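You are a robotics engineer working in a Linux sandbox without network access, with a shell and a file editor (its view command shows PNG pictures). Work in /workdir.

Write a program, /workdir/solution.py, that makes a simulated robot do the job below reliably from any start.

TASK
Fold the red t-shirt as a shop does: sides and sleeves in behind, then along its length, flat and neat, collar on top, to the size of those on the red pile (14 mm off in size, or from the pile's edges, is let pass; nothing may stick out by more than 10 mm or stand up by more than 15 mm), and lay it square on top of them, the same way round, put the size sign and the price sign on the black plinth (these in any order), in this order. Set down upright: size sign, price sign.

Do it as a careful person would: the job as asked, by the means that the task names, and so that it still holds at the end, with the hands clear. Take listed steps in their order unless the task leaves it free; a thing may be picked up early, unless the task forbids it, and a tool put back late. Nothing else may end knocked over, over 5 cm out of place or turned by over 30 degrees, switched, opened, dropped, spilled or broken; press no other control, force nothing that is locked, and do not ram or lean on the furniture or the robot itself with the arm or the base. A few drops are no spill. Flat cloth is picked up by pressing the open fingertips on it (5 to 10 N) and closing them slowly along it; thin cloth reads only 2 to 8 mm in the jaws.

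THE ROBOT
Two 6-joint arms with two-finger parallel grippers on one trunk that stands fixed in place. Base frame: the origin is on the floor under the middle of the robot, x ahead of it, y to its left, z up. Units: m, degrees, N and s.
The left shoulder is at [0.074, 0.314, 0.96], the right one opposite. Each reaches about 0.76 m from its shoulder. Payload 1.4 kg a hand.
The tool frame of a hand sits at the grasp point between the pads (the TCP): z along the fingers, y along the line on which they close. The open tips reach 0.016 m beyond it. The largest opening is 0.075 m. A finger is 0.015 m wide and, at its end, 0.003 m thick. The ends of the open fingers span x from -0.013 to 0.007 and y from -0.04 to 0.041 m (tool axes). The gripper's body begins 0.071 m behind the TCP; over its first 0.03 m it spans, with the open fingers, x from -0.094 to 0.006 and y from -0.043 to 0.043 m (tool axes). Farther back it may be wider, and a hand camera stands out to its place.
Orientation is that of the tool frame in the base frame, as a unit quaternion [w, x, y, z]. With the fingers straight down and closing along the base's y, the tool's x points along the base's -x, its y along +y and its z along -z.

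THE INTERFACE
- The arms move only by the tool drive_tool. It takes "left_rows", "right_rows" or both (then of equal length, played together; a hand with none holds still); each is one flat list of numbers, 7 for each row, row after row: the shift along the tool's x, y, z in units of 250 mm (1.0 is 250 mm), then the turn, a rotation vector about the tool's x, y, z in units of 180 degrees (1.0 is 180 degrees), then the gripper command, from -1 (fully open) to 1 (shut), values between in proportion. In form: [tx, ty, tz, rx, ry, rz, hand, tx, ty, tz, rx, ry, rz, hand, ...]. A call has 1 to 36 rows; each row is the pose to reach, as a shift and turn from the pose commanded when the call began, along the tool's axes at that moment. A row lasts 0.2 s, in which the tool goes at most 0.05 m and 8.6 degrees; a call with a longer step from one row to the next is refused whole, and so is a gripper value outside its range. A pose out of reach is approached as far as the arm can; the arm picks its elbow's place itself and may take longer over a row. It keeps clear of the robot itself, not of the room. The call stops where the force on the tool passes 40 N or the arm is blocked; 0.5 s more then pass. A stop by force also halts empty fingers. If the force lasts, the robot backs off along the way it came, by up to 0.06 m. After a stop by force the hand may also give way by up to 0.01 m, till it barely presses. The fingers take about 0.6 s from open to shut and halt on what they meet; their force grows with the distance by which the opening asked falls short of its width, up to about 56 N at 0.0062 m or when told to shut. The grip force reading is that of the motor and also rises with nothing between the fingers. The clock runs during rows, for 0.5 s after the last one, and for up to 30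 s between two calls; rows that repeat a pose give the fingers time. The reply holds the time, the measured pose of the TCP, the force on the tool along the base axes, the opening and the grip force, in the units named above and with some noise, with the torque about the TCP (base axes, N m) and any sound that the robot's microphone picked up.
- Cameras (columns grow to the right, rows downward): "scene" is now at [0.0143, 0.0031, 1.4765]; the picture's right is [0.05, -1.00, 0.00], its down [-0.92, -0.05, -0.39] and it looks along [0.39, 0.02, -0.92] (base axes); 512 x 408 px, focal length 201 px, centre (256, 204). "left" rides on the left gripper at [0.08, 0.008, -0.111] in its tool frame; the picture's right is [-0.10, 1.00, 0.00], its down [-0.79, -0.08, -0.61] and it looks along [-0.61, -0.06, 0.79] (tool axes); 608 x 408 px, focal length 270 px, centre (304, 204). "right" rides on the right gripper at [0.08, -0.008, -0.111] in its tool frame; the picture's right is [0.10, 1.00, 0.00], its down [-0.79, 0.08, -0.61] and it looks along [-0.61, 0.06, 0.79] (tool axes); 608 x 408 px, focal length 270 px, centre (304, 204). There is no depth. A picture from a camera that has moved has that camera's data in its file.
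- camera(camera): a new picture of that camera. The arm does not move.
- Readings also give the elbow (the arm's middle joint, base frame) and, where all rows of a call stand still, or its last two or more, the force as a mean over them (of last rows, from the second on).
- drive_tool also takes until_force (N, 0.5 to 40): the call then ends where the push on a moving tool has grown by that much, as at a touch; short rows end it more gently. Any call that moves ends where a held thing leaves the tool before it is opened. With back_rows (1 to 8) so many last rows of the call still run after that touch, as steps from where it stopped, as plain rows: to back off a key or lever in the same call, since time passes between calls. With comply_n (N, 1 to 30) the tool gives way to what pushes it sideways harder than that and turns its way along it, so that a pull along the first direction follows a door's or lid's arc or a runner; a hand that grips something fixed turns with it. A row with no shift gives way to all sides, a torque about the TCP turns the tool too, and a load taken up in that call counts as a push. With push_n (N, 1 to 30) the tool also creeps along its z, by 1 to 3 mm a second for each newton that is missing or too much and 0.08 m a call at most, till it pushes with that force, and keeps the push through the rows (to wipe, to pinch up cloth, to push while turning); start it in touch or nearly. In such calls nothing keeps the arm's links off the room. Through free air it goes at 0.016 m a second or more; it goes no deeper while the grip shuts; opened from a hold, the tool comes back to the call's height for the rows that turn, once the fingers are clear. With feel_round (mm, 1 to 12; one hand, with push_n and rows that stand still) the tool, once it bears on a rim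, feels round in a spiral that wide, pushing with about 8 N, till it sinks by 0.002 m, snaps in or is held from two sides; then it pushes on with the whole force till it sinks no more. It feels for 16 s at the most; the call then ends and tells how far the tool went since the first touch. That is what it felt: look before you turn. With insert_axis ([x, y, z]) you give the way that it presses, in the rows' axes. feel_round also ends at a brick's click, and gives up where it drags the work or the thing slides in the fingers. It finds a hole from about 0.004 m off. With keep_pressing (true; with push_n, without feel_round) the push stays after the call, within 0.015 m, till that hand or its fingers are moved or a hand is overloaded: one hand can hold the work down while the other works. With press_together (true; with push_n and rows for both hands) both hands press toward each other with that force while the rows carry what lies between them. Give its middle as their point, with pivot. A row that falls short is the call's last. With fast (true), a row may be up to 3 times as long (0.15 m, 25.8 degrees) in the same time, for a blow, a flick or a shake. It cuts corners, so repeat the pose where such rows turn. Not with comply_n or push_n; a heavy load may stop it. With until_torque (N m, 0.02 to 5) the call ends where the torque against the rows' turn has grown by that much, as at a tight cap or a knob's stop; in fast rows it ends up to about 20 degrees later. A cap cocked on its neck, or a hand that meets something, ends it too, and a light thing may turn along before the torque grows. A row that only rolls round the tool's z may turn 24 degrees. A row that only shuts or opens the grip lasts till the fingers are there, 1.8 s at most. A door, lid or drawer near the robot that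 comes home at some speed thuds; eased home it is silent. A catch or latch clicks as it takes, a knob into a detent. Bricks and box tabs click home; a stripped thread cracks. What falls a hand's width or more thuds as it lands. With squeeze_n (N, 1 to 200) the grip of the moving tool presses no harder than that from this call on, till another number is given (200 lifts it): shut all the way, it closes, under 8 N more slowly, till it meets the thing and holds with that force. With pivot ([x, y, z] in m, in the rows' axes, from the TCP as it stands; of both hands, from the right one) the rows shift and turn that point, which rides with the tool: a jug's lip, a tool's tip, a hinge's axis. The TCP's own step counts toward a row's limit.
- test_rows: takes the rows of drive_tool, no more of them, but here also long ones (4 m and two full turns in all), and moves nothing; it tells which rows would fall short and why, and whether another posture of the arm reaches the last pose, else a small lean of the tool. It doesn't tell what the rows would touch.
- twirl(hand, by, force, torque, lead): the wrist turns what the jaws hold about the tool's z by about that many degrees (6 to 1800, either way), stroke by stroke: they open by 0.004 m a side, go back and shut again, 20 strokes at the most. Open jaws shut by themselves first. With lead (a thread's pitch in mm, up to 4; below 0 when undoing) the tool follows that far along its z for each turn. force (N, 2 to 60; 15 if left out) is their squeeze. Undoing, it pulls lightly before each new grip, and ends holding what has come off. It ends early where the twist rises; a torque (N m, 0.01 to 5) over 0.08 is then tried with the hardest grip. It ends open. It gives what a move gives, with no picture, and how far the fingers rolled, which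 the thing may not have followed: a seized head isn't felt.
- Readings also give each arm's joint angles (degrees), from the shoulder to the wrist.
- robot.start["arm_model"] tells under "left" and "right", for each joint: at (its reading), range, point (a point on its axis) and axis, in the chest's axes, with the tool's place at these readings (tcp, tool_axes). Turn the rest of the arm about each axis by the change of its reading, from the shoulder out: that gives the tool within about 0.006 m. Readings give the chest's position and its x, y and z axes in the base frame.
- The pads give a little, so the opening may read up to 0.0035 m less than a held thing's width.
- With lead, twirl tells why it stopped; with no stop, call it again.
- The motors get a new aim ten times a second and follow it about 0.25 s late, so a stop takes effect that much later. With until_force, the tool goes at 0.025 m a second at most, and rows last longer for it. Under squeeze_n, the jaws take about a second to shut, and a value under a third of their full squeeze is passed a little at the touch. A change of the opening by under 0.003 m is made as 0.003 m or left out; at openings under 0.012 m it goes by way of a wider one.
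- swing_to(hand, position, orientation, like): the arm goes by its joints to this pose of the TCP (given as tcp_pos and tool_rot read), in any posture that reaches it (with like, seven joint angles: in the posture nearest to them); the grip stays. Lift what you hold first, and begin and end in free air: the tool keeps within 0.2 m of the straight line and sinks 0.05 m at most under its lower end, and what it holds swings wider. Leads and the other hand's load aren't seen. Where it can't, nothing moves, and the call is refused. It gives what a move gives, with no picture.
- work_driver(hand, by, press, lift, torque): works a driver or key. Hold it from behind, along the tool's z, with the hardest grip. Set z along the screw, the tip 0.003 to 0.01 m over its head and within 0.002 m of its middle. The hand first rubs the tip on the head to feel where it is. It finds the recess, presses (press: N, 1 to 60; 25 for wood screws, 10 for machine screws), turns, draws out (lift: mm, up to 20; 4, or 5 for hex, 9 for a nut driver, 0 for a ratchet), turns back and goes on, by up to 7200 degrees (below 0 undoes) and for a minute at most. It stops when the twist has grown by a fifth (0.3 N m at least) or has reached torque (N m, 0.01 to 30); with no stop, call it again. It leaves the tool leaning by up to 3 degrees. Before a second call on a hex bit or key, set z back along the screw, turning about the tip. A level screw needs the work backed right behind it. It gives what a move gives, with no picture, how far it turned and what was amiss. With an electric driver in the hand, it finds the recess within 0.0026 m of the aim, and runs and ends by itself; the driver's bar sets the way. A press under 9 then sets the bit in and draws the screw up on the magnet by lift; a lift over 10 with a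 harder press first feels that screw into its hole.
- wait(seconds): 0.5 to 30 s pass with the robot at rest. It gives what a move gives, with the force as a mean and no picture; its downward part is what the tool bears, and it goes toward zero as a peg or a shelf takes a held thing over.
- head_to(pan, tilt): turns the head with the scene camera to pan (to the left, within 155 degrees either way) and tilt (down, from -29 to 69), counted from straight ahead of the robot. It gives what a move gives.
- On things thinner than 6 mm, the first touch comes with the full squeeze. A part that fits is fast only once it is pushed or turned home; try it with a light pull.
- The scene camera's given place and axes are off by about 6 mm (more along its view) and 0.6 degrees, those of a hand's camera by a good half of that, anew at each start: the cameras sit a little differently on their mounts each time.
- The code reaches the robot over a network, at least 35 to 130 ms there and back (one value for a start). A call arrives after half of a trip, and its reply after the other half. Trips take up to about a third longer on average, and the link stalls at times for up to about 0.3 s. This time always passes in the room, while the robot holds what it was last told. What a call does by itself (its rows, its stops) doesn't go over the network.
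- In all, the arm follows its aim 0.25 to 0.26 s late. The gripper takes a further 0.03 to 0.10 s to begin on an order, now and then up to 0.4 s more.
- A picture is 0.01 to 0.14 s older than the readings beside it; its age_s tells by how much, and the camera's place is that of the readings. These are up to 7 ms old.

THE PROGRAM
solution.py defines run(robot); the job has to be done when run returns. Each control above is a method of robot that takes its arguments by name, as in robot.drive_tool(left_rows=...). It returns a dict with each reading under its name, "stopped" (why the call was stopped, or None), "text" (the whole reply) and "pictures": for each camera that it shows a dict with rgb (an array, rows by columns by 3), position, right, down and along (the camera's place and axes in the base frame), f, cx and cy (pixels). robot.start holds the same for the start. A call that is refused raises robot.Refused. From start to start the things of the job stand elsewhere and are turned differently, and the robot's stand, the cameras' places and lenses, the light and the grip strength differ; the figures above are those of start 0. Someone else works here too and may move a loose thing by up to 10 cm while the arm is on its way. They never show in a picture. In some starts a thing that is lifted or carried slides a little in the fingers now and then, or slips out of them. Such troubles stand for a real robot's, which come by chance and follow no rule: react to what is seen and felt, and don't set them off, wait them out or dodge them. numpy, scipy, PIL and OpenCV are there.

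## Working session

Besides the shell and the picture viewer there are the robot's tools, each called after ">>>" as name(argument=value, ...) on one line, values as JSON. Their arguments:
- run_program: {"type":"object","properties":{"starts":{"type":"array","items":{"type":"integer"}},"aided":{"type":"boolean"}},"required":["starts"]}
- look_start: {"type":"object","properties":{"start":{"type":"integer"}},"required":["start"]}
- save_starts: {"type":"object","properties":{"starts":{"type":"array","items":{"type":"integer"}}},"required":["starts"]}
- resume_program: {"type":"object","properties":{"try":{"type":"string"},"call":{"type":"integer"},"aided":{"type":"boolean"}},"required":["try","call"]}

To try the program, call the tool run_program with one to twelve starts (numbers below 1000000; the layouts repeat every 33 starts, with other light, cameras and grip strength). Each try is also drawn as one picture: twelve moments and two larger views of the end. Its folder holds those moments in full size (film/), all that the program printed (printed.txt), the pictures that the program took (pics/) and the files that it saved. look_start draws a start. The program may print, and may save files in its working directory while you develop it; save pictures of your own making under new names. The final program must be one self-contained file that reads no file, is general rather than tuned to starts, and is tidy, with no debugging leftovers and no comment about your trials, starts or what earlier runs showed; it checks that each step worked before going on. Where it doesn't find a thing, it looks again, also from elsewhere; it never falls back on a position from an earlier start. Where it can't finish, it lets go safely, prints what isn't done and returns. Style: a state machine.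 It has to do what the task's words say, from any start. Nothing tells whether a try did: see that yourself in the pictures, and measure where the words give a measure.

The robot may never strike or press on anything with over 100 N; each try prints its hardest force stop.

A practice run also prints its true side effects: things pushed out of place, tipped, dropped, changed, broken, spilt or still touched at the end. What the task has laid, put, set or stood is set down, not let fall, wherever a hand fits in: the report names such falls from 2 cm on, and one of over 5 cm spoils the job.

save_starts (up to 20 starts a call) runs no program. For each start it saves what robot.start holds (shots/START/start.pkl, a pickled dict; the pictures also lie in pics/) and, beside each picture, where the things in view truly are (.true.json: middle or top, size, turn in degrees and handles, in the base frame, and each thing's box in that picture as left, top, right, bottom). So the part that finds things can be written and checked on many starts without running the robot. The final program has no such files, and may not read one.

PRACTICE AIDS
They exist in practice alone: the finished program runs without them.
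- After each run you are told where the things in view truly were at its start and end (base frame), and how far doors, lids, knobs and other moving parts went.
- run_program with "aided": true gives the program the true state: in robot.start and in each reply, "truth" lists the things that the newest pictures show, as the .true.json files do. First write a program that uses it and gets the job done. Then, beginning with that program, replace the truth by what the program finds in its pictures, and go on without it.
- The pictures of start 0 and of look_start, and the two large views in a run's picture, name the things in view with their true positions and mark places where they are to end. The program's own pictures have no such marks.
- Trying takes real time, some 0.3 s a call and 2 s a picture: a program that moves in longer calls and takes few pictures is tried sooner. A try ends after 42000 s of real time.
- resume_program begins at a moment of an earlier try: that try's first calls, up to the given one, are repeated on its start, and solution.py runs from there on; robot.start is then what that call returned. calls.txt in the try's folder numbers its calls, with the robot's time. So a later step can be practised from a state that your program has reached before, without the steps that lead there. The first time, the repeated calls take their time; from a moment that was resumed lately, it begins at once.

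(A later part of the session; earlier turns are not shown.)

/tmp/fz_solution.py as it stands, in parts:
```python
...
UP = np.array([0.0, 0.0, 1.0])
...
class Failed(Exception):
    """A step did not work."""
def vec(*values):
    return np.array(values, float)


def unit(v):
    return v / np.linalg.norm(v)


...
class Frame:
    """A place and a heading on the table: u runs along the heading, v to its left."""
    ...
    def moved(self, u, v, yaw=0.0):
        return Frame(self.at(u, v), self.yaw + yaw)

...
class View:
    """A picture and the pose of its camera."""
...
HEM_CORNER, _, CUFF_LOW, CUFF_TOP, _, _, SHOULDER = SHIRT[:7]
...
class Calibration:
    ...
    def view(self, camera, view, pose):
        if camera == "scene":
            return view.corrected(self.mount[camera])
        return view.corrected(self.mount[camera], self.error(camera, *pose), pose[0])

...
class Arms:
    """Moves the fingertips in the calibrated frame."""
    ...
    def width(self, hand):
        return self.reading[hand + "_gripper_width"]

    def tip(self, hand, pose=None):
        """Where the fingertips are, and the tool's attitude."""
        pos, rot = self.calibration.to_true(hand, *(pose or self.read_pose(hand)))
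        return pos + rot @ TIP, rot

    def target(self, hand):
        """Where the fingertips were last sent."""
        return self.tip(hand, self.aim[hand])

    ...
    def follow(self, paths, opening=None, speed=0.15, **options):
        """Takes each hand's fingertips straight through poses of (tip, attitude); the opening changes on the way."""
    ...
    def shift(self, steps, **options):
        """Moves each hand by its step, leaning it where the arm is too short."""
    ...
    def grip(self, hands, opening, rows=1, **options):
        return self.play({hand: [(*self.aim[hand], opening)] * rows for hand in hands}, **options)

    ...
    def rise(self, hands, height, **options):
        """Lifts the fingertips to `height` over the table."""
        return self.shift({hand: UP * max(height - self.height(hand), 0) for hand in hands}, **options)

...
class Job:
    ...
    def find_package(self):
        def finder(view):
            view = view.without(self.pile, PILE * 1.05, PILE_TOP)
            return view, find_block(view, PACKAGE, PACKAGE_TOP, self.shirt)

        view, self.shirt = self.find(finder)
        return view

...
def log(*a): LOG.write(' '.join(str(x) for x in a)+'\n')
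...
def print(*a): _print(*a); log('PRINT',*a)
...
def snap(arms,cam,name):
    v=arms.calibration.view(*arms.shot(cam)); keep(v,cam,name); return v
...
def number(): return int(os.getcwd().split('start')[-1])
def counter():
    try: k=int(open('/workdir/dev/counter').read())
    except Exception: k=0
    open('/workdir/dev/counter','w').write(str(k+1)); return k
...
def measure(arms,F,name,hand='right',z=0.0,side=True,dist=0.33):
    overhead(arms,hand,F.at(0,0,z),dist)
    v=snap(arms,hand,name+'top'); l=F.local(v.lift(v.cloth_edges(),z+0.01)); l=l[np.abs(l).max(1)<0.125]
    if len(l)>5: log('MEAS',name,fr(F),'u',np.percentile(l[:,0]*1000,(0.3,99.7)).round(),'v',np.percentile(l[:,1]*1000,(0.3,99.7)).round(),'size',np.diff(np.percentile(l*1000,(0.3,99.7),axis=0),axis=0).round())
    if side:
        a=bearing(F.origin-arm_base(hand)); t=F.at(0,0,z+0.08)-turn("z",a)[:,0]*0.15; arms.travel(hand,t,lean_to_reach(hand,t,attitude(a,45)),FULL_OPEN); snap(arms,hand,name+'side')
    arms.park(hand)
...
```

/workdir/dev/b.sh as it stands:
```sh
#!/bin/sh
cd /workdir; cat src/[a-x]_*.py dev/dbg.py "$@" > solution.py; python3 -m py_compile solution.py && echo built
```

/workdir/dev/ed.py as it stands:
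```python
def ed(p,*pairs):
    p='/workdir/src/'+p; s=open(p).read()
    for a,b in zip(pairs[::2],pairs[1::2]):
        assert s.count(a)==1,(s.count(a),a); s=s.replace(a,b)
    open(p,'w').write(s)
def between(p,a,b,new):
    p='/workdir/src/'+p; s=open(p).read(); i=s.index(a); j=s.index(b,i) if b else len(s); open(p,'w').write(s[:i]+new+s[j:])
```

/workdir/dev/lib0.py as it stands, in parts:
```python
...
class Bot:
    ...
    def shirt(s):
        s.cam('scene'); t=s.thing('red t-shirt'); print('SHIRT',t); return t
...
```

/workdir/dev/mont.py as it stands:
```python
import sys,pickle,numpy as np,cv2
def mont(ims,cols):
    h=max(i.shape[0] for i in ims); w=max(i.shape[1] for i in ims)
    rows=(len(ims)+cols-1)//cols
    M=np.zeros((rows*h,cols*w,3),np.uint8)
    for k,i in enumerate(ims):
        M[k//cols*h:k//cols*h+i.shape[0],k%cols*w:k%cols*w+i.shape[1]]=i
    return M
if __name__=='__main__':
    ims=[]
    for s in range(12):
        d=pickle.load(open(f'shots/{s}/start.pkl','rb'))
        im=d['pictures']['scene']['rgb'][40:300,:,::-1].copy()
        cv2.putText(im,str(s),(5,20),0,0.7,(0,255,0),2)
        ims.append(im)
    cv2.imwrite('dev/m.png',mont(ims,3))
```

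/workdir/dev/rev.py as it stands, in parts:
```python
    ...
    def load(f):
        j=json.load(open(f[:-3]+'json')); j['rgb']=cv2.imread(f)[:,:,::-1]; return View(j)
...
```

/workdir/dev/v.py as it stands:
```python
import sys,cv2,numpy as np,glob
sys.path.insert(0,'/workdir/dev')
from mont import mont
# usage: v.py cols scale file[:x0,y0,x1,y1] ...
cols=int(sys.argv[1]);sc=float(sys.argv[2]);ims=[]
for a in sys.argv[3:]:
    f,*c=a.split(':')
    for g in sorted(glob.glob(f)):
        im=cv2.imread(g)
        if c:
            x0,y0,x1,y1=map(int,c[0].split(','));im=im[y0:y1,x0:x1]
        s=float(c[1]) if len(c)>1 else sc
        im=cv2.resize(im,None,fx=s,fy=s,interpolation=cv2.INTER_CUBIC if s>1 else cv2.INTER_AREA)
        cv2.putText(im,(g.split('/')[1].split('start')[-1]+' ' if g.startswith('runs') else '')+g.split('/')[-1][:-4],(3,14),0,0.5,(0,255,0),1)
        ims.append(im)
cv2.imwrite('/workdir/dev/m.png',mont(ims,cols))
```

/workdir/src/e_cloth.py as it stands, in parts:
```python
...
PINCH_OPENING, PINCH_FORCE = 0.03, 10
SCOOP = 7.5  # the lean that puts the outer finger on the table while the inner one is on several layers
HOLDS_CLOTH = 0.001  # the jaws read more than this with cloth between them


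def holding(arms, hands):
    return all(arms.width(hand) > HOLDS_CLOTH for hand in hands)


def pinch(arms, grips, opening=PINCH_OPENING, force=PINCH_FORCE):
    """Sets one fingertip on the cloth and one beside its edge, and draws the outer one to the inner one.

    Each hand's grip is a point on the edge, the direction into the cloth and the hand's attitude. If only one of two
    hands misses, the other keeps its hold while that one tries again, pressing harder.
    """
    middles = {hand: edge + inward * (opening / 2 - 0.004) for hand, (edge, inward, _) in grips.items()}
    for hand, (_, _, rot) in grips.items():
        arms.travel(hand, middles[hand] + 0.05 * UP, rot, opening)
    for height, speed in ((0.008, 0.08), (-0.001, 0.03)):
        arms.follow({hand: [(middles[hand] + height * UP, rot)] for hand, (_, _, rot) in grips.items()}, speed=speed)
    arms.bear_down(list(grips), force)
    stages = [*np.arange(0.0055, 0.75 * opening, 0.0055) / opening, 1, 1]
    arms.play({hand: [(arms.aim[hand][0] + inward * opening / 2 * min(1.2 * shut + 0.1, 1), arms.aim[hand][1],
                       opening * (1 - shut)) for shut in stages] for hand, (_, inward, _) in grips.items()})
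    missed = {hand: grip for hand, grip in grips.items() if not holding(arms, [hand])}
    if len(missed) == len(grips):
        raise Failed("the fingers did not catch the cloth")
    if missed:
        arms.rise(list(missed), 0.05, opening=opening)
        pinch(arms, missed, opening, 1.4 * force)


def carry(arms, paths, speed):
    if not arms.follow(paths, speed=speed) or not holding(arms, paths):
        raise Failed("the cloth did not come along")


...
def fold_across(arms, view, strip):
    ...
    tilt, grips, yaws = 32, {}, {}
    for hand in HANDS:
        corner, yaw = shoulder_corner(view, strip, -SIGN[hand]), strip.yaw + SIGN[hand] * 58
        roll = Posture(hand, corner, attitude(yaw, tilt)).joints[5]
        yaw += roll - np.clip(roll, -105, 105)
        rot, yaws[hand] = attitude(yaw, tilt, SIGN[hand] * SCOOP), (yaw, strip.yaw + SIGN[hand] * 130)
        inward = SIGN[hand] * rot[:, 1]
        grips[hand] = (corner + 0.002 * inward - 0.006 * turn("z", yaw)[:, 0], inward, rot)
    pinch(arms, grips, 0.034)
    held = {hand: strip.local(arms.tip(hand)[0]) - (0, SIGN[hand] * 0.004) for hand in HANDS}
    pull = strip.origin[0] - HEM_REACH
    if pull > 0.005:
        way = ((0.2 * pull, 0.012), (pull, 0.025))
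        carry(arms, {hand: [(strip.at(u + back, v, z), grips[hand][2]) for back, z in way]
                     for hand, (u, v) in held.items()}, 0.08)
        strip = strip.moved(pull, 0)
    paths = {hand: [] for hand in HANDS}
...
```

```bash
cd /workdir && D=runs/100_start30018; python3 dev/v.py 3 1.0 $D/v02_striptop_l.png $D/v04_down_l.png:200,90,410,230:2.9 $D/v06_shut_l.png:200,90,410,230:2.9 $D/v08_carried_l.png:200,90,410,230:2.9 $D/v10_carried_l.png:150,60,460,270:1.95 runs/099_start30018/pics/192_left.png:200,90,410,230:2.9 $D/v05_down_r.png:200,90,410,230:2.9 $D/v07_shut_r.png:200,90,410,230:2.9 $D/v12_pktop_l.png; cat runs/099_start30018/pics/192_left.json; ls $D/pics | grep left.json | head -5;  cat $D/pics/$(ls $D/pics | grep left.json | sed -n 4p)
```

```text
{"position": [0.427, 0.1689, 0.812], "right": [0.7444, -0.6351, 0.2062], "down": [-0.369, -0.1339, 0.9197], "along": [-0.5565, -0.7607, -0.3341], "f": 269.7, "cx": 304.0, "cy": 204.0, "age_s": 0.125}184_left.json
188_left.json
197_left.json
200_left.json
203_left.json
{"position": [0.4262, 0.1676, 0.8133], "right": [0.7454, -0.6328, 0.2099], "down": [-0.3727, -0.1345, 0.9182], "along": [-0.5528, -0.7626, -0.3361], "f": 269.7, "cx": 304.0, "cy": 204.0, "age_s": 0.108}
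```

View /workdir/dev/m.png

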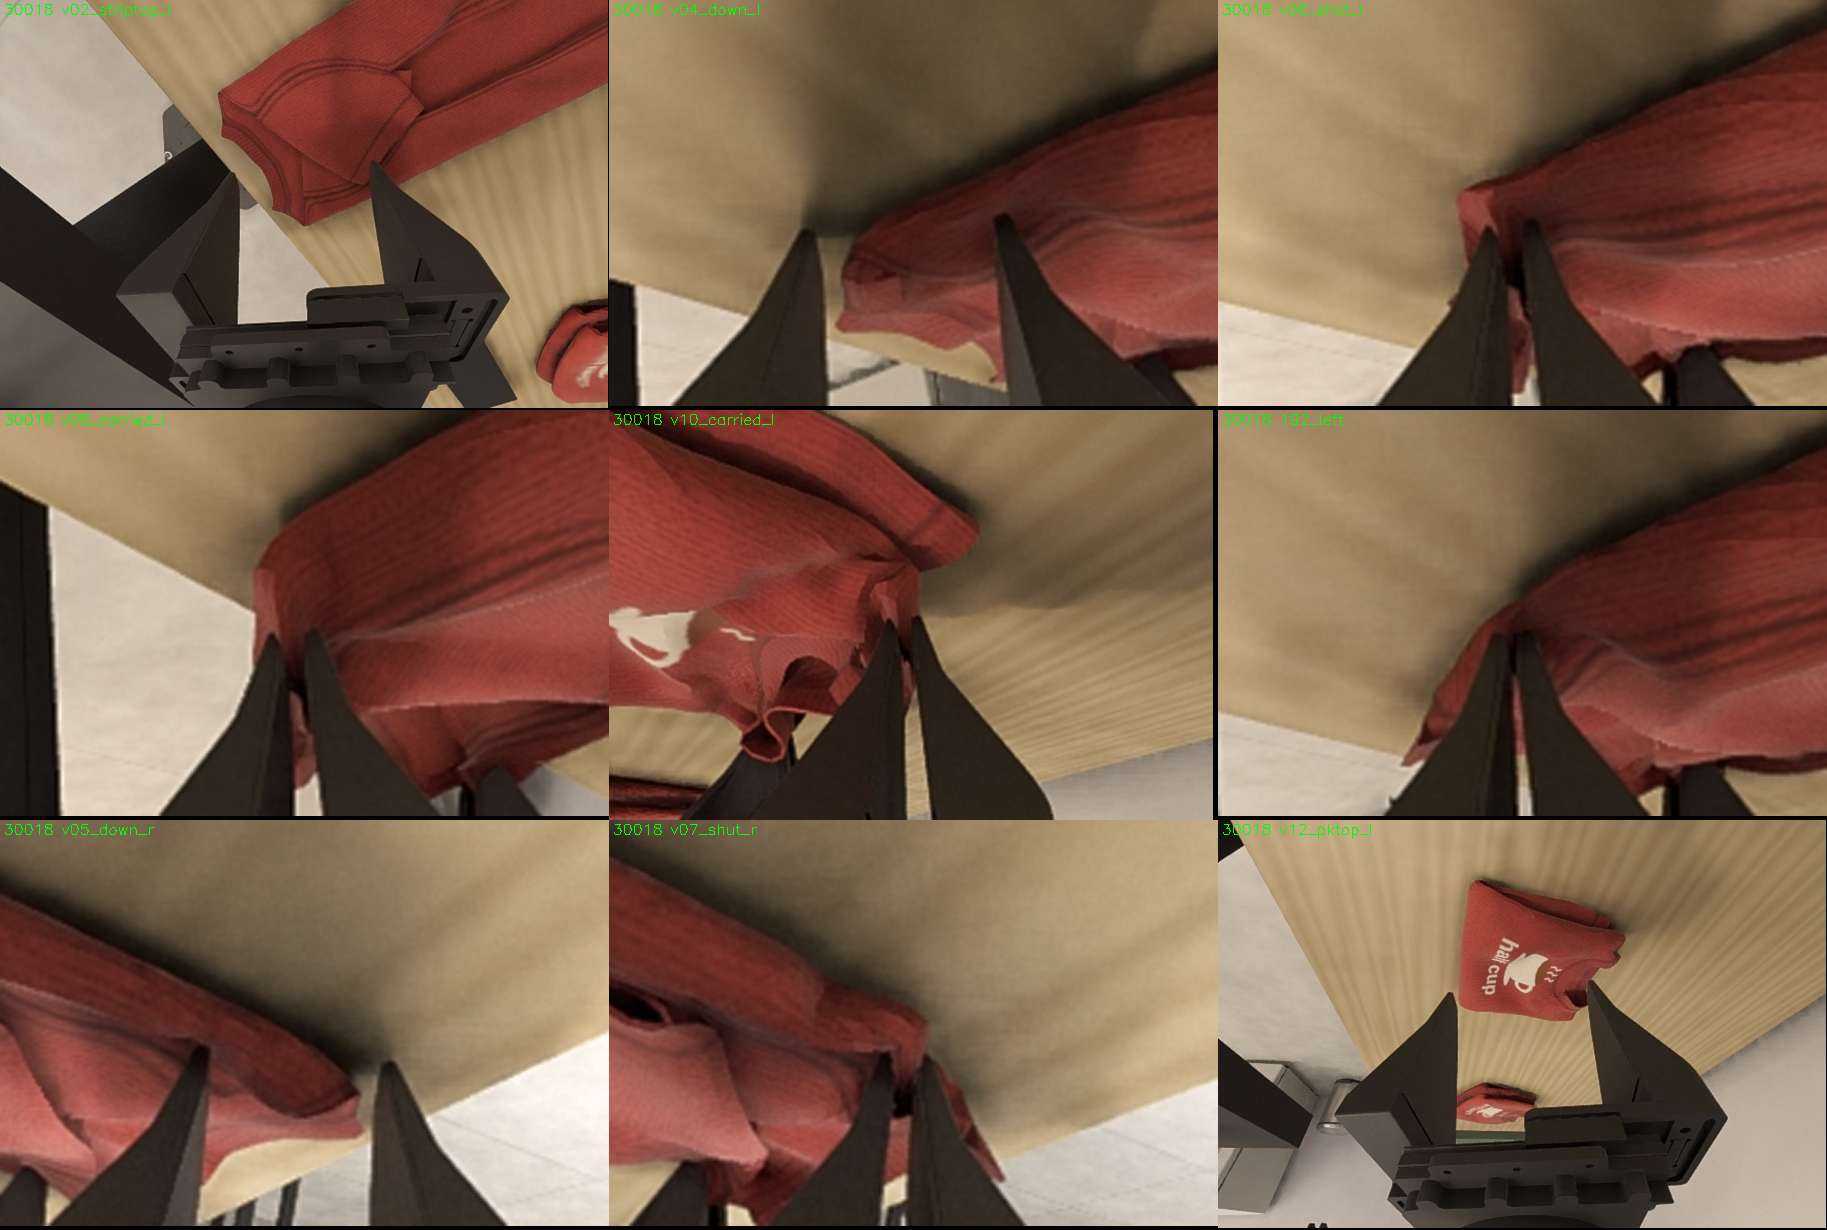

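```bash
cd /workdir && python3 - <<'EOF'
exec(open('/workdir/dev/ed.py').read())
ed('e_cloth.py','''HOLDS_CLOTH = 0.001  # the jaws read more than this with cloth between them
''','''HOLDS_CLOTH, HOLDS_LAYERS = 0.001, 0.0023  # the jaws read more than this with cloth, or folded cloth, between them
''',
'''def pinch(arms, grips, opening=PINCH_OPENING, force=PINCH_FORCE):''','''def pinch(arms, grips, opening=PINCH_OPENING, least=HOLDS_CLOTH, force=PINCH_FORCE):''',
'''    hands misses, the other keeps its hold while that one tries again, pressing harder.''','''    hands catches too little, the other keeps its hold while that one tries again, farther out and pressing harder.''',
'''    missed = {hand: grip for hand, grip in grips.items() if not holding(arms, [hand])}
''','''    missed = {hand: (edge - 0.003 * inward, inward, rot)
              for hand, (edge, inward, rot) in grips.items() if arms.width(hand) <= least}
''',
'''        arms.rise(list(missed), 0.05, opening=opening)
        pinch(arms, missed, opening, 1.4 * force)
''','''        arms.grip(missed, opening)
        arms.rise(missed, 0.05)
        pinch(arms, missed, opening, force=1.4 * force)
''',
'''    if not arms.follow(paths, speed=speed) or not holding(arms, paths):
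        raise Failed("the cloth did not come along")
''','''    """Takes the cloth along the paths. If one hand loses it, the other takes it back the way it came."""
    starts = {hand: arms.target(hand) for hand in paths}
    if arms.follow(paths, speed=speed) and holding(arms, paths):
        return
    for hand, path in paths.items():
        if holding(arms, [hand]):
            reached = np.argmin([np.linalg.norm(tip - arms.tip(hand)[0]) for tip, _ in path])
            arms.follow({hand: path[:reached][::-1] + [starts[hand]]}, speed=speed)
    raise Failed("the cloth did not come along")
''',
'pinch(arms, grips, 0.034)','pinch(arms, grips, 0.034, HOLDS_LAYERS)')
EOF
cat > dev/e51.py <<'EOF'
REVIVE=('fold_length',Frame((0.63,-0.02),176))
LOSE=json.load(open('/workdir/dev/lose.json'))
_play2=Arms.play
def play2(self,rows,**o):
    if LOSE.get('row') and len(rows)==2 and len(rows['left'])>18 and STATE[0]=='fold_length':
        k=LOSE.pop('row'); h=LOSE['hand']
        _play2(self,{x:r[:k] for x,r in rows.items()}); self.grip([h],0.02,2)
        self.shift({h:UP*0.025}); self.grip([h],0.0,2); self.shift({h:-UP*0.015}); snap(self,'left','lost'); return False
    return _play2(self,rows,**o)
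Arms.play=play2
_pinch=pinch
def pinch(arms,grips,*a,**k):
    if LOSE.get('thin') and len(grips)==2:
        e,i,r=grips[LOSE['hand']]; grips=dict(grips); d=LOSE.pop('thin'); grips[LOSE['hand']]=(e+d*i,i,r); LOSE['back']=d
    elif LOSE.get('back') and len(grips)==1:
        d=LOSE.pop('back'); grips={h:(e-d*i,i,r) for h,(e,i,r) in grips.items()}; snap(arms,LOSE['hand'],'again')
    _pinch(arms,grips,*a,**k)
def setup(job):
    def look(j):
        if j.visits.count(j.fold_length)>2 or (j.visits.count(j.fold_length)>1 and not LOSE.get('row')): measure(j.arms,j.shirt.moved(0.25,0),'strip',hand='left',side=False)
    BEFORE['fold_length']=look
    BEFORE['line_up']=lambda j: (j.find_package(),measure(j.arms,j.shirt,'pk',hand='left',side=False))
    STOP[0]='line_up'
EOF
echo '{"row":11,"hand":"left"}' > dev/lose.json; dev/b.sh dev/rev.py dev/e51.py
```

```text
built
```

>>> resume_program(try="097_start30018", call=150, aided=true)

```text
start 30018: the program ran to its end; ended at 381 s after 55 calls; force stops 0; side effects: none; picture: runs/101_start30018/film.png
truly, at the start (base frame, m): red t-shirt middle [0.547, -0.03, 0.742], its own corners (two of the hem, then the upper outer ends) [[0.382, -0.186, 0.742], [0.349, 0.081, 0.745], [0.608, 0.189, 0.743], [0.659, -0.226, 0.743]], the middle of its top edge [0.706, -0.01, 0.742], 100% lying open; size sign middle [0.392, 0.349, 0.761], turned -58.0 degrees; black plinth top [0.365, -0.39, 0.755], turned -90.0 degrees; price sign middle [0.339, 0.271, 0.761], turned 123.0 degrees
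truly, at the end (base frame, m): red t-shirt middle [0.435, -0.003, 0.749], its own corners (two of the hem, then the upper outer ends) [[0.592, 0.003, 0.749], [0.595, -0.038, 0.753], [0.378, 0.019, 0.766], [0.434, -0.042, 0.759]], the middle of its top edge [0.315, -0.013, 0.772], 45% lying open; size sign middle [0.392, 0.349, 0.761], turned -58.0 degrees; black plinth top [0.365, -0.39, 0.755], turned -90.0 degrees; price sign middle [0.429, 0.479, 0.761], turned -179.0 degrees; folded red t-shirt middle [0.546, -0.441, 0.77], turned -119.0 degrees
fold_length: the cloth did not come along
fold_length: a shoulder of the t-shirt is hidden
fold_length: a shoulder of the t-shirt is hidden
fold_length: a shoulder of the t-shirt is hidden
Not done: folding the t-shirt, laying it on the pile, standing the signs on the plinth
```

```bash
cd /workdir && cat > dev/s1.sh <<'EOF'
#!/bin/bash
cd /workdir; D=$(ls -d runs/* | tail -1); echo $D; grep -E "PRINT|STATE|found|PROF|package|CRASH|Error| w=[0-9]\.[0-9] " $D/log.txt | cut -c1-150 | sed 's/ d=\[.*F=/ F=/' | head -${1:-40}
python3 dev/v.py 3 1.0 $(ls $D/v*_[lr].png) $(for f in $(ls $D/v*_s.png | head -4); do echo $f:170,140,330,270:3.1; done)
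EOF
chmod +x dev/s1.sh; dev/s1.sh
```

```text
runs/101_start30018
STATE fold_length call 3 t 282.6 shirt (0.6300 -0.0200 176.0) pile (0.5426 -0.4372 -28.9)
  found (0.6443 -0.0151 175.6)
  PROF fold_length    L   71   73   74   73   75   75   73 | R   64   76   76   75   73   73   73 | W  135  149  150  148  148  148  146
  #10 t=304.1 l n=6 tip=[342.3  62.    4.5] F=[-3.5, 2.0, 9.3] w=3.7 gf=13.4 wall=47   
  #10 t=304.1 r n=6 tip=[333.3 -43.6   5.9] F=[-3.0, -1.4, 4.8] w=4.8 gf=12.8 wall=47   
  #11 t=305.7 l n=5 tip=[296.9  68.4  25.2] F=[4.5, -0.4, -3.1] w=3.4 gf=11.9 wall=61   
  #11 t=305.7 r n=5 tip=[290.  -42.4  25.6] F=[3.2, 0.8, -1.5] w=4.4 gf=12.5 wall=61   
  #12 t=308.5 l n=11 tip=[445.4  55.6  75.4] F=[-4.5, 2.1, 0.8] w=3.4 gf=11.6 wall=86   
  #12 t=308.5 r n=11 tip=[438.2 -53.2  76.3] F=[-5.0, -1.6, -0.3] w=4.4 gf=11.7 wall=86   
  #15 t=311.6 l n=2 tip=[445.6  56.1  99.7] F=[-1.4, 0.7, -0.9] w=0.0 gf=39.3 wall=106   
  #16 t=312.4 l n=1 tip=[446.3  55.8  86.8] F=[-0.4, -1.3, 0.8] w=0.0 gf=39.5 wall=111   
  #18 t=315.2 r n=11 tip=[290.2 -42.4  25.2] F=[4.0, 2.1, -2.3] w=4.1 gf=10.6 wall=131   
PRINT fold_length: the cloth did not come along
  #19 t=316.3 r n=1 tip=[289.1 -42.4  14.9] F=[0.6, -0.9, 1.8] w=4.1 gf=10.9 wall=137 {'until_force': 25}  
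STATE fold_length call 25 t 334.6 shirt (0.6443 -0.0151 175.6) pile (0.5426 -0.4372 -28.9)
  found (0.6281 -0.0132 176.0)
  PROF fold_length    L   54   74   76   75   75   76   75 | R   54   75   75   77   75   47  nan | W  109  149  151  152  150  123  nan
PRINT fold_length: a shoulder of the t-shirt is hidden
STATE fold_length call 35 t 350.5 shirt (0.6281 -0.0132 176.0) pile (0.5426 -0.4372 -28.9)
  found (0.6263 -0.0131 176.0)
  PROF fold_length    L   55   75   76   75   75   76   74 | R   56   75   75   77   74   47  nan | W  111  150  150  152  148  123  nan
PRINT fold_length: a shoulder of the t-shirt is hidden
STATE fold_length call 45 t 366.0 shirt (0.6263 -0.0131 176.0) pile (0.5426 -0.4372 -28.9)
  found (0.6259 -0.0130 176.1)
  PROF fold_length    L   55   74   75   75   75   76   75 | R   56   75   75   78   74   45  nan | W  111  150  150  153  149  121  nan
PRINT fold_length: a shoulder of the t-shirt is hidden
PRINT Not done: folding the t-shirt, laying it on the pile, standing the signs on the plinth
```

View /workdir/dev/m.png

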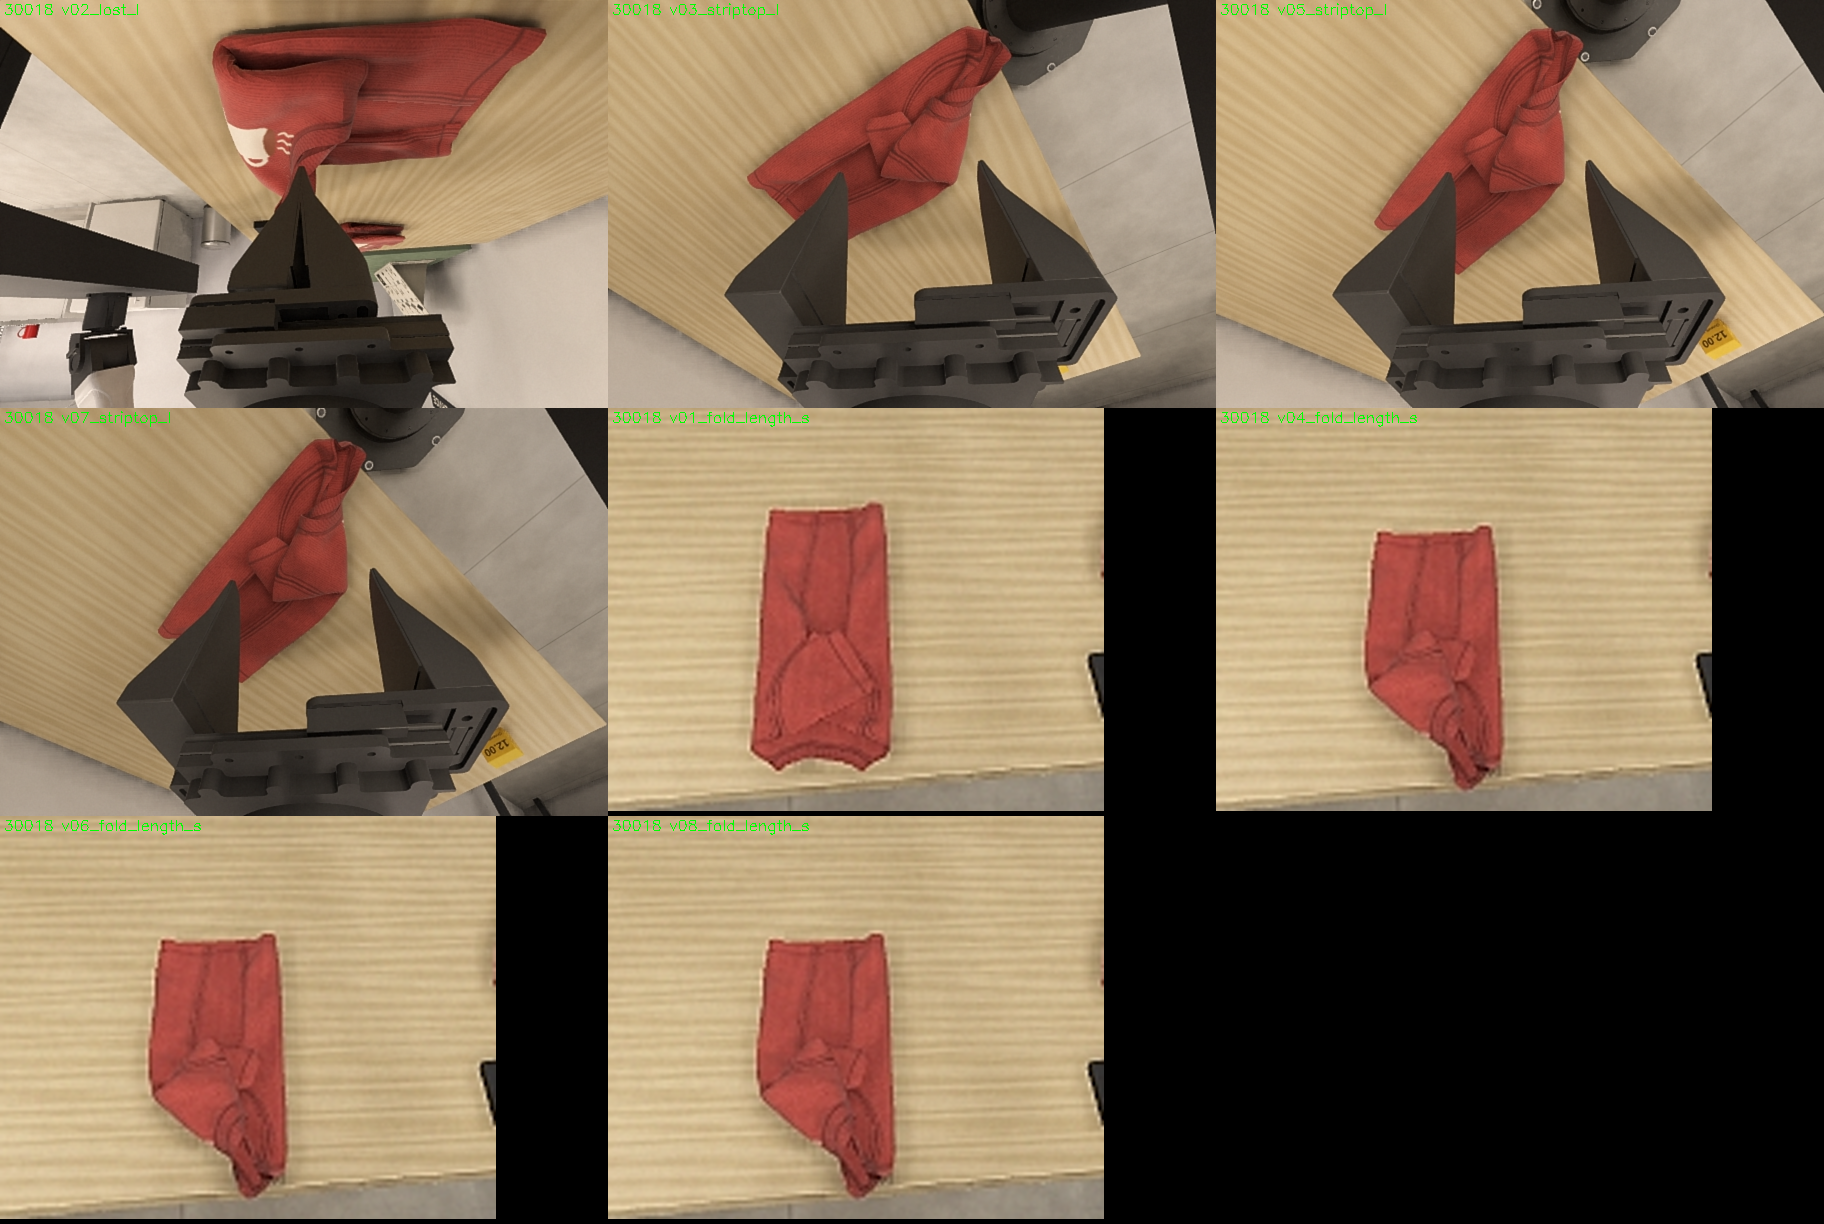

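```bash
cd /workdir && python3 - <<'EOF'
exec(open('/workdir/dev/ed.py').read())
ed('e_cloth.py','''    """Takes the cloth along the paths. If one hand loses it, the other takes it back the way it came."""
    starts = {hand: arms.target(hand) for hand in paths}
    if arms.follow(paths, speed=speed) and holding(arms, paths):
        return
    for hand, path in paths.items():
        if holding(arms, [hand]):
            reached = np.argmin([np.linalg.norm(tip - arms.tip(hand)[0]) for tip, _ in path])
            arms.follow({hand: path[:reached][::-1] + [starts[hand]]}, speed=speed)
    raise Failed("the cloth did not come along")
''','''    if not arms.follow(paths, speed=speed) or not holding(arms, paths):
        raise Failed("the cloth did not come along")
''')
EOF
cat > dev/e52.py <<'EOF'
REVIVE=('fold_length',Frame((0.63,-0.02),176))
# resumed just after the thin pinch: the first pinch is taken as done
_pinch=pinch; FIRSTP=[1]
def pinch(arms,grips,*a,**k):
    if FIRSTP[0]:
        FIRSTP[0]=0; keepers={n:getattr(Arms,n) for n in ('travel','follow','bear_down','play')}
        def last(self,*a,**k):
            for n,f in keepers.items(): setattr(Arms,n,f)
        for n in keepers: setattr(Arms,n,lambda self,*a,**k:True)
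        Arms.play=last
    else:
        for h in grips: snap(arms,h,'again')
    _pinch(arms,grips,*a,**k)
    if len(grips)==1:
        for h in grips: snap(arms,h,'shut')
_look=Arms.look
def look(self,cam):
    if FIRSTP[0] and cam=='scene':
        f='/workdir/runs/097_start30018/pics/151_scene.png'; f=sorted(glob.glob('/workdir/runs/097_start30018/pics/1[0-8]*_scene.png'))[-1]
        j=json.load(open(f[:-3]+'json')); j['rgb']=cv2.imread(f)[:,:,::-1]; return self.calibration.view('scene',View(j),None)
    return _look(self,cam)
Arms.look=look
def setup(job):
    a=job.arms
    for h,d in (('left',vec(-0.002,-0.002,0.004)),('right',vec(0,0.004,0.004))): a.aim[h]=(a.aim[h][0]-d,a.aim[h][1]); a.opening[h]=0
    BEFORE['line_up']=lambda j: (j.find_package(),measure(j.arms,j.shirt,'pk',hand='left',side=False))
    STOP[0]='line_up'
EOF
ls runs/097_start30018/pics/1[6-9]*_scene.png; dev/b.sh dev/rev.py dev/e52.py
```

```text
runs/097_start30018/pics/165_scene.png
runs/097_start30018/pics/177_scene.png
runs/097_start30018/pics/178_scene.png
runs/097_start30018/pics/196_scene.png
runs/097_start30018/pics/198_scene.png
built
```

>>> resume_program(try="097_start30018", call=157, aided=true)

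```text
start 30018: the program ran to its end; ended at 388 s after 42 calls; force stops 0; side effects: none; picture: runs/102_start30018/film.png
truly, at the start (base frame, m): red t-shirt middle [0.547, -0.03, 0.742], its own corners (two of the hem, then the upper outer ends) [[0.382, -0.186, 0.742], [0.349, 0.081, 0.745], [0.608, 0.189, 0.743], [0.659, -0.226, 0.743]], the middle of its top edge [0.706, -0.01, 0.742], 100% lying open; size sign middle [0.392, 0.349, 0.761], turned -58.0 degrees; black plinth top [0.365, -0.39, 0.755], turned -90.0 degrees; price sign middle [0.339, 0.271, 0.761], turned 123.0 degrees
truly, at the end (base frame, m): red t-shirt middle [0.534, -0.017, 0.753], its own corners (two of the hem, then the upper outer ends) [[0.596, -0.02, 0.749], [0.594, -0.065, 0.749], [0.567, 0.022, 0.756], [0.538, -0.036, 0.745]], the middle of its top edge [0.624, -0.031, 0.748], 29% lying open; size sign middle [0.392, 0.349, 0.761], turned -58.0 degrees; black plinth top [0.365, -0.39, 0.755], turned -90.0 degrees; price sign middle [0.429, 0.479, 0.761], turned -179.0 degrees; folded red t-shirt middle [0.546, -0.441, 0.77], turned -119.0 degrees
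fold_length: the cloth did not come along
```

```bash
cd /workdir && dev/s1.sh
```

```text
runs/102_start30018
STATE fold_length call 3 t 303.2 shirt (0.6300 -0.0200 176.0) pile (0.5425 -0.4373 -28.9)
  found (0.6443 -0.0155 175.5)
  PROF fold_length    L   71   74   74   73   75   75   73 | R   64   76   76   75   73   73   73 | W  135  150  150  148  148  148  146
  #11 t=312.1 l n=6 tip=[339.8  68.    2.1] F=[-4.1, 2.4, 9.7] w=1.7 gf=2.3 wall=94   
  #13 t=313.7 l n=5 tip=[294.8  75.6  23.9] F=[4.1, -0.4, -2.4] w=0.0 gf=44.1 wall=107   
  #13 t=313.7 r n=5 tip=[289.1 -43.7  25.1] F=[2.8, 0.7, 0.4] w=4.1 gf=18.3 wall=107   
PRINT fold_length: the cloth did not come along
  #14 t=314.8 r n=1 tip=[287.9 -43.7  14.6] F=[-2.0, -0.7, 1.7] w=4.1 gf=18.4 wall=115 {'until_force': 25}  
STATE fold_length call 22 t 336.3 shirt (0.6443 -0.0155 175.5) pile (0.5425 -0.4373 -28.9)
  found (0.6040 -0.0302 172.4)
  PROF fold_length    L   73   75   75   74   75   75   71 | R   71   72   74   75   74   76   72 | W  144  147  149  149  149  150  144
  #31 t=356.8 l n=6 tip=[307.5  61.5   4.7] F=[-3.2, 2.4, 6.6] w=3.1 gf=13.4 wall=173   
  #31 t=356.8 r n=6 tip=[296.4 -28.3   4.4] F=[-2.8, -2.5, 10.9] w=4.1 gf=14.8 wall=173   
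  #32 t=362.2 l n=24 tip=[604.4  28.6  30.4] F=[10.9, -4.4, -1.0] w=3.1 gf=11.9 wall=216   
  #32 t=362.2 r n=24 tip=[585.9 -72.2  28.3] F=[6.3, 2.5, -0.1] w=3.7 gf=13.8 wall=216   
STATE line_up call 38 t 377.3 shirt (0.5356 -0.0211 -7.6) pile (0.5425 -0.4373 -28.9)
  package (0.5412 -0.0219 -7.3) want (0.5356 -0.0211 -7.6) size [169. 166.]
```

View /workdir/dev/m.png

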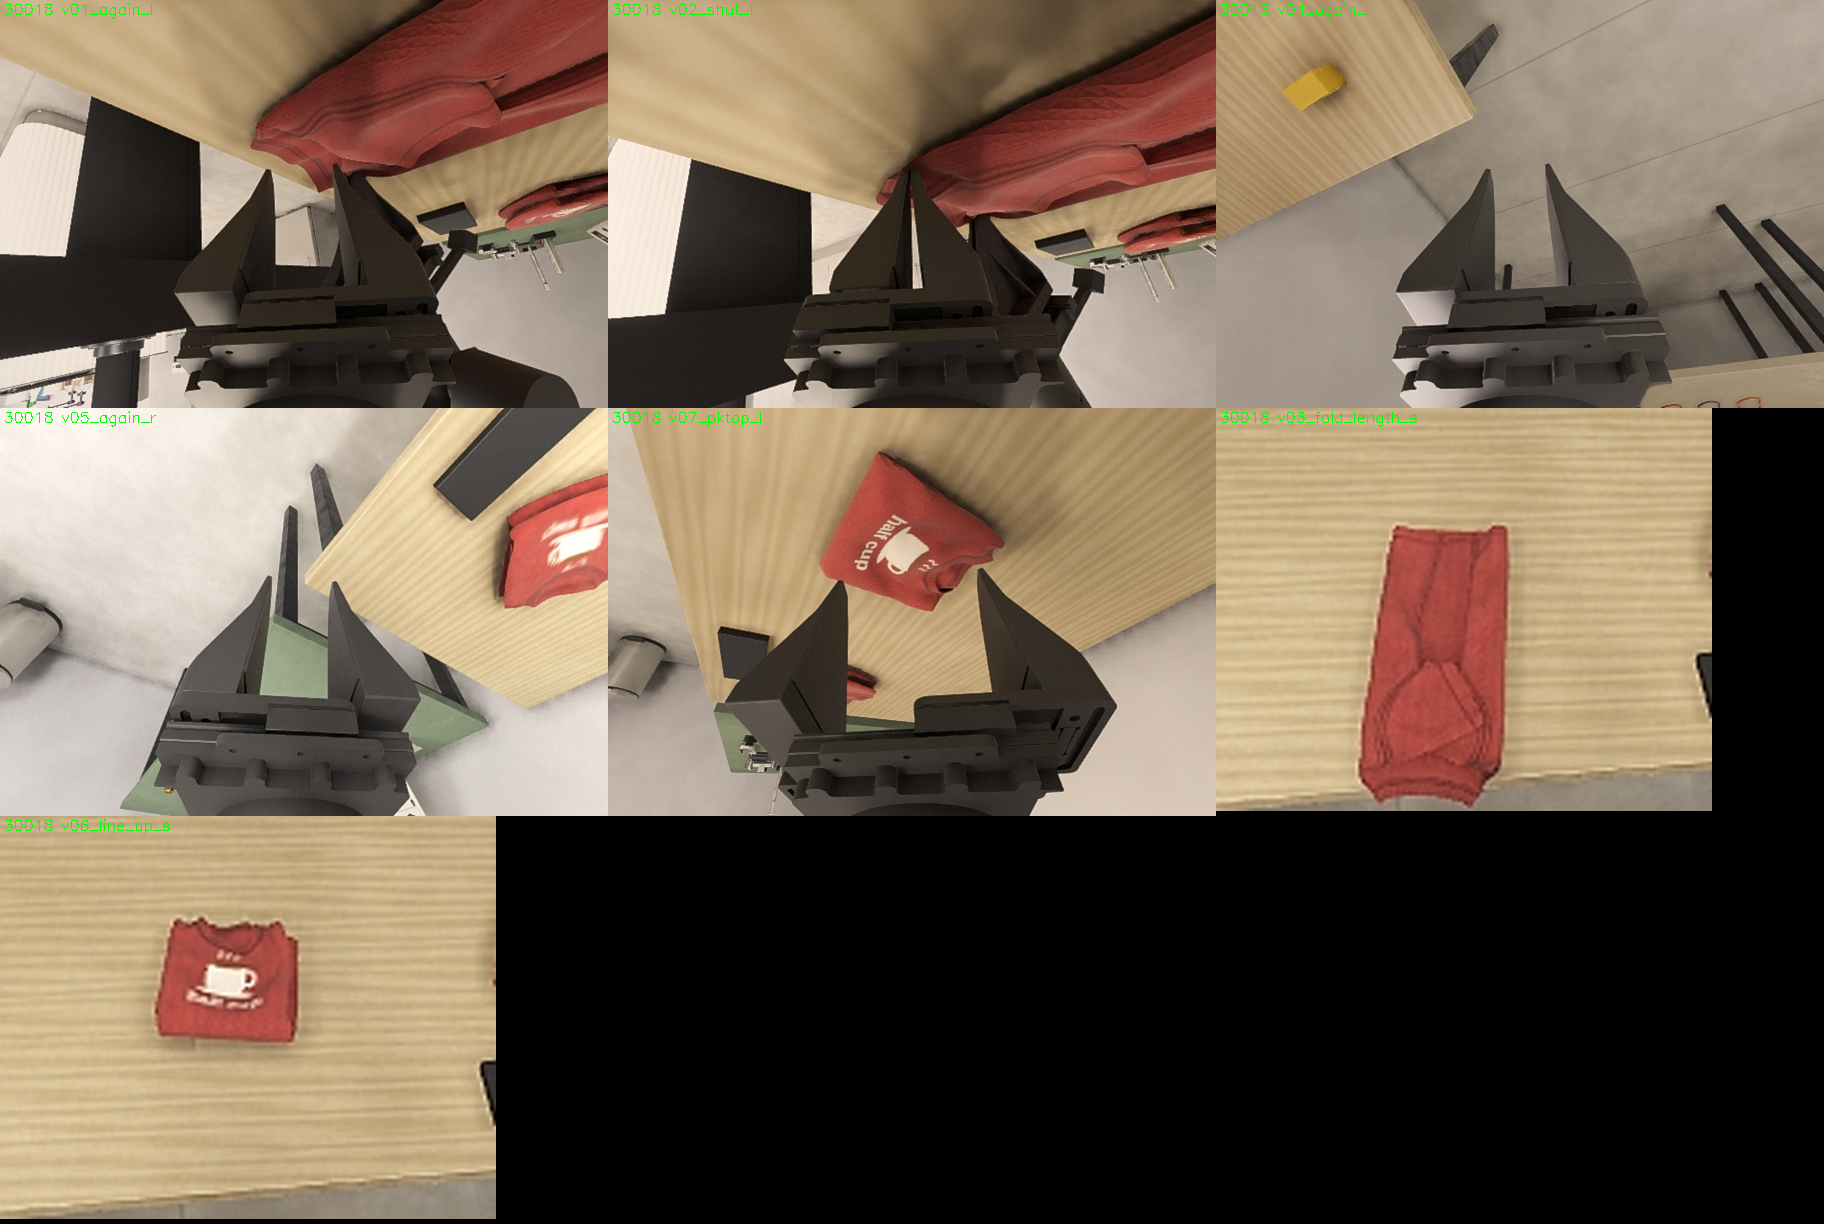

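```bash
cd /workdir && cat > dev/m2.py <<'EOF'
import glob,re,sys
import numpy as np
D={'l':[],'r':[]}
for run in sys.argv[1:]:
    for f in sorted(glob.glob('runs/%s_start*/log.txt'%run)):
        for part in re.split(r'STATE ',open(f).read()):
            if not part.startswith('fold_length'): continue
            m=re.search(r'found \((\S+) (\S+) (\S+)\)',part); p=re.search(r'PROF \S+\s+L(.*)\| R(.*)\| W',part)
            if not m or not p: continue
            x,y,a=map(float,m.groups()); a=np.radians(a); R=np.array([[np.cos(a),-np.sin(a)],[np.sin(a),np.cos(a)]])
            prof={'r':np.array(p.group(1).split(),float),'l':np.array(p.group(2).split(),float)}
            rows=re.findall(r'#(\d+) t=\S+ ([lr]) n=(\d+) tip=\[([^\]]*)\] d=\[([^\]]*)\] z=\[([^\]]*)\] F=\[([^\]]*)\] w=(\S+) gf=(\S+)',part)
            for h in 'lr':
                own=[r for r in rows if r[1]==h]; k=[i for i,r in enumerate(own) if float(r[7])<12]
                if not k: continue
                loc=lambda r:(np.array(r[3].split(),float)[:2]-(x*1000,y*1000))@R
                e,s=loc(own[k[0]]),loc(own[k[0]-1]); z=np.array(own[k[0]][5].split(),float)
                D[h].append((int(run),float(own[k[0]][7]),float(own[k[-1]][7]),prof[h][-1]-abs(e[1]),e[0],prof[h][-1]-abs(s[1]),s[0],float(own[k[0]][3].split()[2]),float(own[k[0]][6].split(',')[2]),float(own[k[0]][4].split()[2]),prof[h][-1]))
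np.set_printoptions(precision=2,suppress=True,linewidth=150)
print('run w0 w1 in_end u_end in_start u_start z Fz dz edge')
for h in 'lr':
    d=np.array(D[h]); d=d[~np.isnan(d).any(1)]; print(h,len(d),'mean',d.mean(0),'\n sd',d.std(0),'\n corr',np.corrcoef(d.T)[2])
    for lo,hi in ((0,8),(8,10),(10,12),(12,14),(14,16),(16,30)):
        m=(d[:,3]>=lo)&(d[:,3]<hi)
        if m.any(): print('  inside',lo,hi,m.sum(),'w %.2f min %.1f'%(d[m,2].mean(),d[m,2].min()))
    print(d[np.argsort(d[:,2])[:10 if h=='l' else 3]])
EOF
python3 dev/m2.py 060 061 064 070 089 096 100 101
```

```text
run w0 w1 in_end u_end in_start u_start z Fz dz edge
l 75 mean [ 74.01   3.17   2.78  19.91 311.45  10.76 321.74   4.16  10.09   4.72  73.43] 
 sd [14.47  0.52  0.63  2.11  2.79  2.14  2.49  0.8   2.23  0.79  2.01] 
 corr [-0.09  0.65  1.    0.18  0.11  0.24  0.06  0.09 -0.08 -0.05  0.19]
  inside 14 16 4 w 2.50 min 1.5
  inside 16 30 71 w 2.80 min 0.0
[[101.     3.7    0.    19.3  307.02   7.95 319.83   4.5    9.3    4.    73.  ]
 [ 70.     1.5    0.8   18.02 307.12   9.99 317.18   4.6   10.6    6.    75.  ]
 [ 70.     2.2    1.5   15.96 312.51   6.78 322.61   4.6   10.3    6.    62.  ]
 [ 96.     3.1    1.6   21.28 310.58  11.9  323.78   3.5    8.3    3.    70.  ]
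 [ 89.     1.8    1.8   16.91 308.93   7.71 319.3    2.5    9.5    4.    74.  ]
 [ 96.     3.     1.9   20.6  306.97   8.17 320.65   4.3    8.5    4.    75.  ]
 [ 89.     2.     2.    21.04 314.47  11.73 324.38   4.     8.8    5.    72.  ]
 [ 61.     2.5    2.    17.39 311.86   8.2  322.43   1.8   11.2    4.    74.  ]
 [ 64.     2.3    2.1   17.13 310.64   8.23 320.23   4.6   11.5    6.    74.  ]
 [ 89.     2.3    2.2   21.95 312.68  11.57 323.12   4.5   10.3    5.    73.  ]]
r 75 mean [ 74.01   3.68   3.45  22.   310.49  12.12 322.18   4.69  10.69   4.81  72.92] 
 sd [14.47  0.39  0.38  1.96  3.1   2.11  2.8   0.93  2.32  0.83  2.53] 
 corr [ 0.29  0.88  1.   -0.22 -0.44 -0.3  -0.32 -0.06 -0.39 -0.33  0.27]
  inside 16 30 75 w 3.45 min 2.3
[[ 60.     2.7    2.3   27.12 317.19  18.15 326.2    4.2   12.5    5.    70.  ]
 [ 89.     3.     2.5   25.31 315.11  15.28 326.54   4.6   15.2    6.    72.  ]
 [ 61.     3.1    2.6   20.98 308.99  10.82 320.16   3.9   10.6    5.    74.  ]]
```

```bash
cd /workdir && python3 - <<'EOF'
exec(open('/workdir/dev/ed.py').read())
ed('e_cloth.py','''    missed = {hand: (edge - 0.003 * inward, inward, rot)
              for hand, (edge, inward, rot) in grips.items() if arms.width(hand) <= least}
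''','''    missed = {hand: grip for hand, grip in grips.items() if arms.width(hand) <= least}
''',' farther out and pressing harder',' pressing harder')
EOF
cat > dev/e53.py <<'EOF'
# variants of the shoulder pinch: (ahead, along, opening, level)
VAR=json.load(open('/workdir/dev/var.json')); V=VAR[(number()//33 if len(VAR)<0 else number())%len(VAR)] if not os.path.exists('/workdir/dev/usecounter') else VAR[counter()%len(VAR)]
log('VARIANT',V)
_pinch=pinch
def pinch(arms,grips,opening=PINCH_OPENING,least=HOLDS_CLOTH,**k):
    if STATE[0]=='fold_length' and len(grips)==2:
        new={}
        for h,(e,i,r) in grips.items():
            head=unit(-r[:,0]*(1,1,0)); flat=unit(i*(1,1,0))
            new[h]=(e+V[0]*0.001*head+V[1]*0.001*flat,flat if V[3] else i,r)
        grips=new; opening=V[2]*0.001; least=HOLDS_CLOTH
    _pinch(arms,grips,opening,least,**k)
    if STATE[0]=='fold_length':
        for h in grips: snap(arms,h,'shut')
REVIVE=('fold_length',Frame((0.63,-0.02),176))
def setup(job):
    BEFORE['line_up']=lambda j: (j.find_package(),measure(j.arms,j.shirt,'pk',hand='left',side=False))
    STOP[0]='line_up'
EOF
echo '[[-3,0,34,0],[3,0,34,0],[6,0,34,0],[0,0,34,1],[3,-3,34,1],[3,3,34,1]]' > dev/var.json; echo 0 > dev/counter; touch dev/usecounter; dev/b.sh dev/rev.py dev/e53.py; cat dev/h34.py
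```

```text
built
exec(open('/workdir/dev/lv.py').read())
import re
# h34 RUN names cols res [starts]
ims=[]; box=CORNERS*(0.089,0.0815); names=sys.argv[2].split(','); res=float(sys.argv[4])/1000
for d in sorted(glob.glob('runs/%s_start*/'%sys.argv[1])):
    n=d.split('start')[-1][:-1]
    if len(sys.argv)>5 and n not in sys.argv[5:]: continue
    L=open(d+'log.txt').read()
    for name in names:
        if name.endswith('side'):
            for f in glob.glob(d+'v*_%s_?.png'%name): k=int(0.26/res); ims.append(cv2.resize(cv2.imread(f)[:300,150:450],(k,k),interpolation=cv2.INTER_AREA))
            continue
        for m in re.findall(r'pic (v\d+_%stop_\w)\nMEAS \w+ \((\S+) (\S+) (\S+)\)'%name,L):
            F=Frame((float(m[1]),float(m[2])),float(m[3])); im=ortho(lv(d+m[0]+'.png'),F,0.012 if name.startswith('pk') else 0.052,res=res,polys=[box]); cv2.putText(im,n+' '+name,(2,12),0,0.45,(255,0,0),1); ims.append(im)
show(ims,int(sys.argv[3]))
```

>>> resume_program(try="097_start30018", call=150, aided=true)

```text
start 30018: the program ran to its end; ended at 338 s after 24 calls; force stops 0; side effects: none; picture: runs/103_start30018/film.png
truly, at the start (base frame, m): red t-shirt middle [0.547, -0.03, 0.742], its own corners (two of the hem, then the upper outer ends) [[0.382, -0.186, 0.742], [0.349, 0.081, 0.745], [0.608, 0.189, 0.743], [0.659, -0.226, 0.743]], the middle of its top edge [0.706, -0.01, 0.742], 100% lying open; size sign middle [0.392, 0.349, 0.761], turned -58.0 degrees; black plinth top [0.365, -0.39, 0.755], turned -90.0 degrees; price sign middle [0.339, 0.271, 0.761], turned 123.0 degrees
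truly, at the end (base frame, m): red t-shirt middle [0.53, -0.006, 0.753], its own corners (two of the hem, then the upper outer ends) [[0.597, 0.004, 0.749], [0.601, -0.04, 0.75], [0.557, 0.039, 0.754], [0.534, -0.046, 0.749]], the middle of its top edge [0.609, -0.016, 0.772], 26% lying open; size sign middle [0.392, 0.349, 0.761], turned -58.0 degrees; black plinth top [0.365, -0.39, 0.755], turned -90.0 degrees; price sign middle [0.429, 0.479, 0.761], turned -179.0 degrees; folded red t-shirt middle [0.546, -0.441, 0.77], turned -119.0 degrees
```

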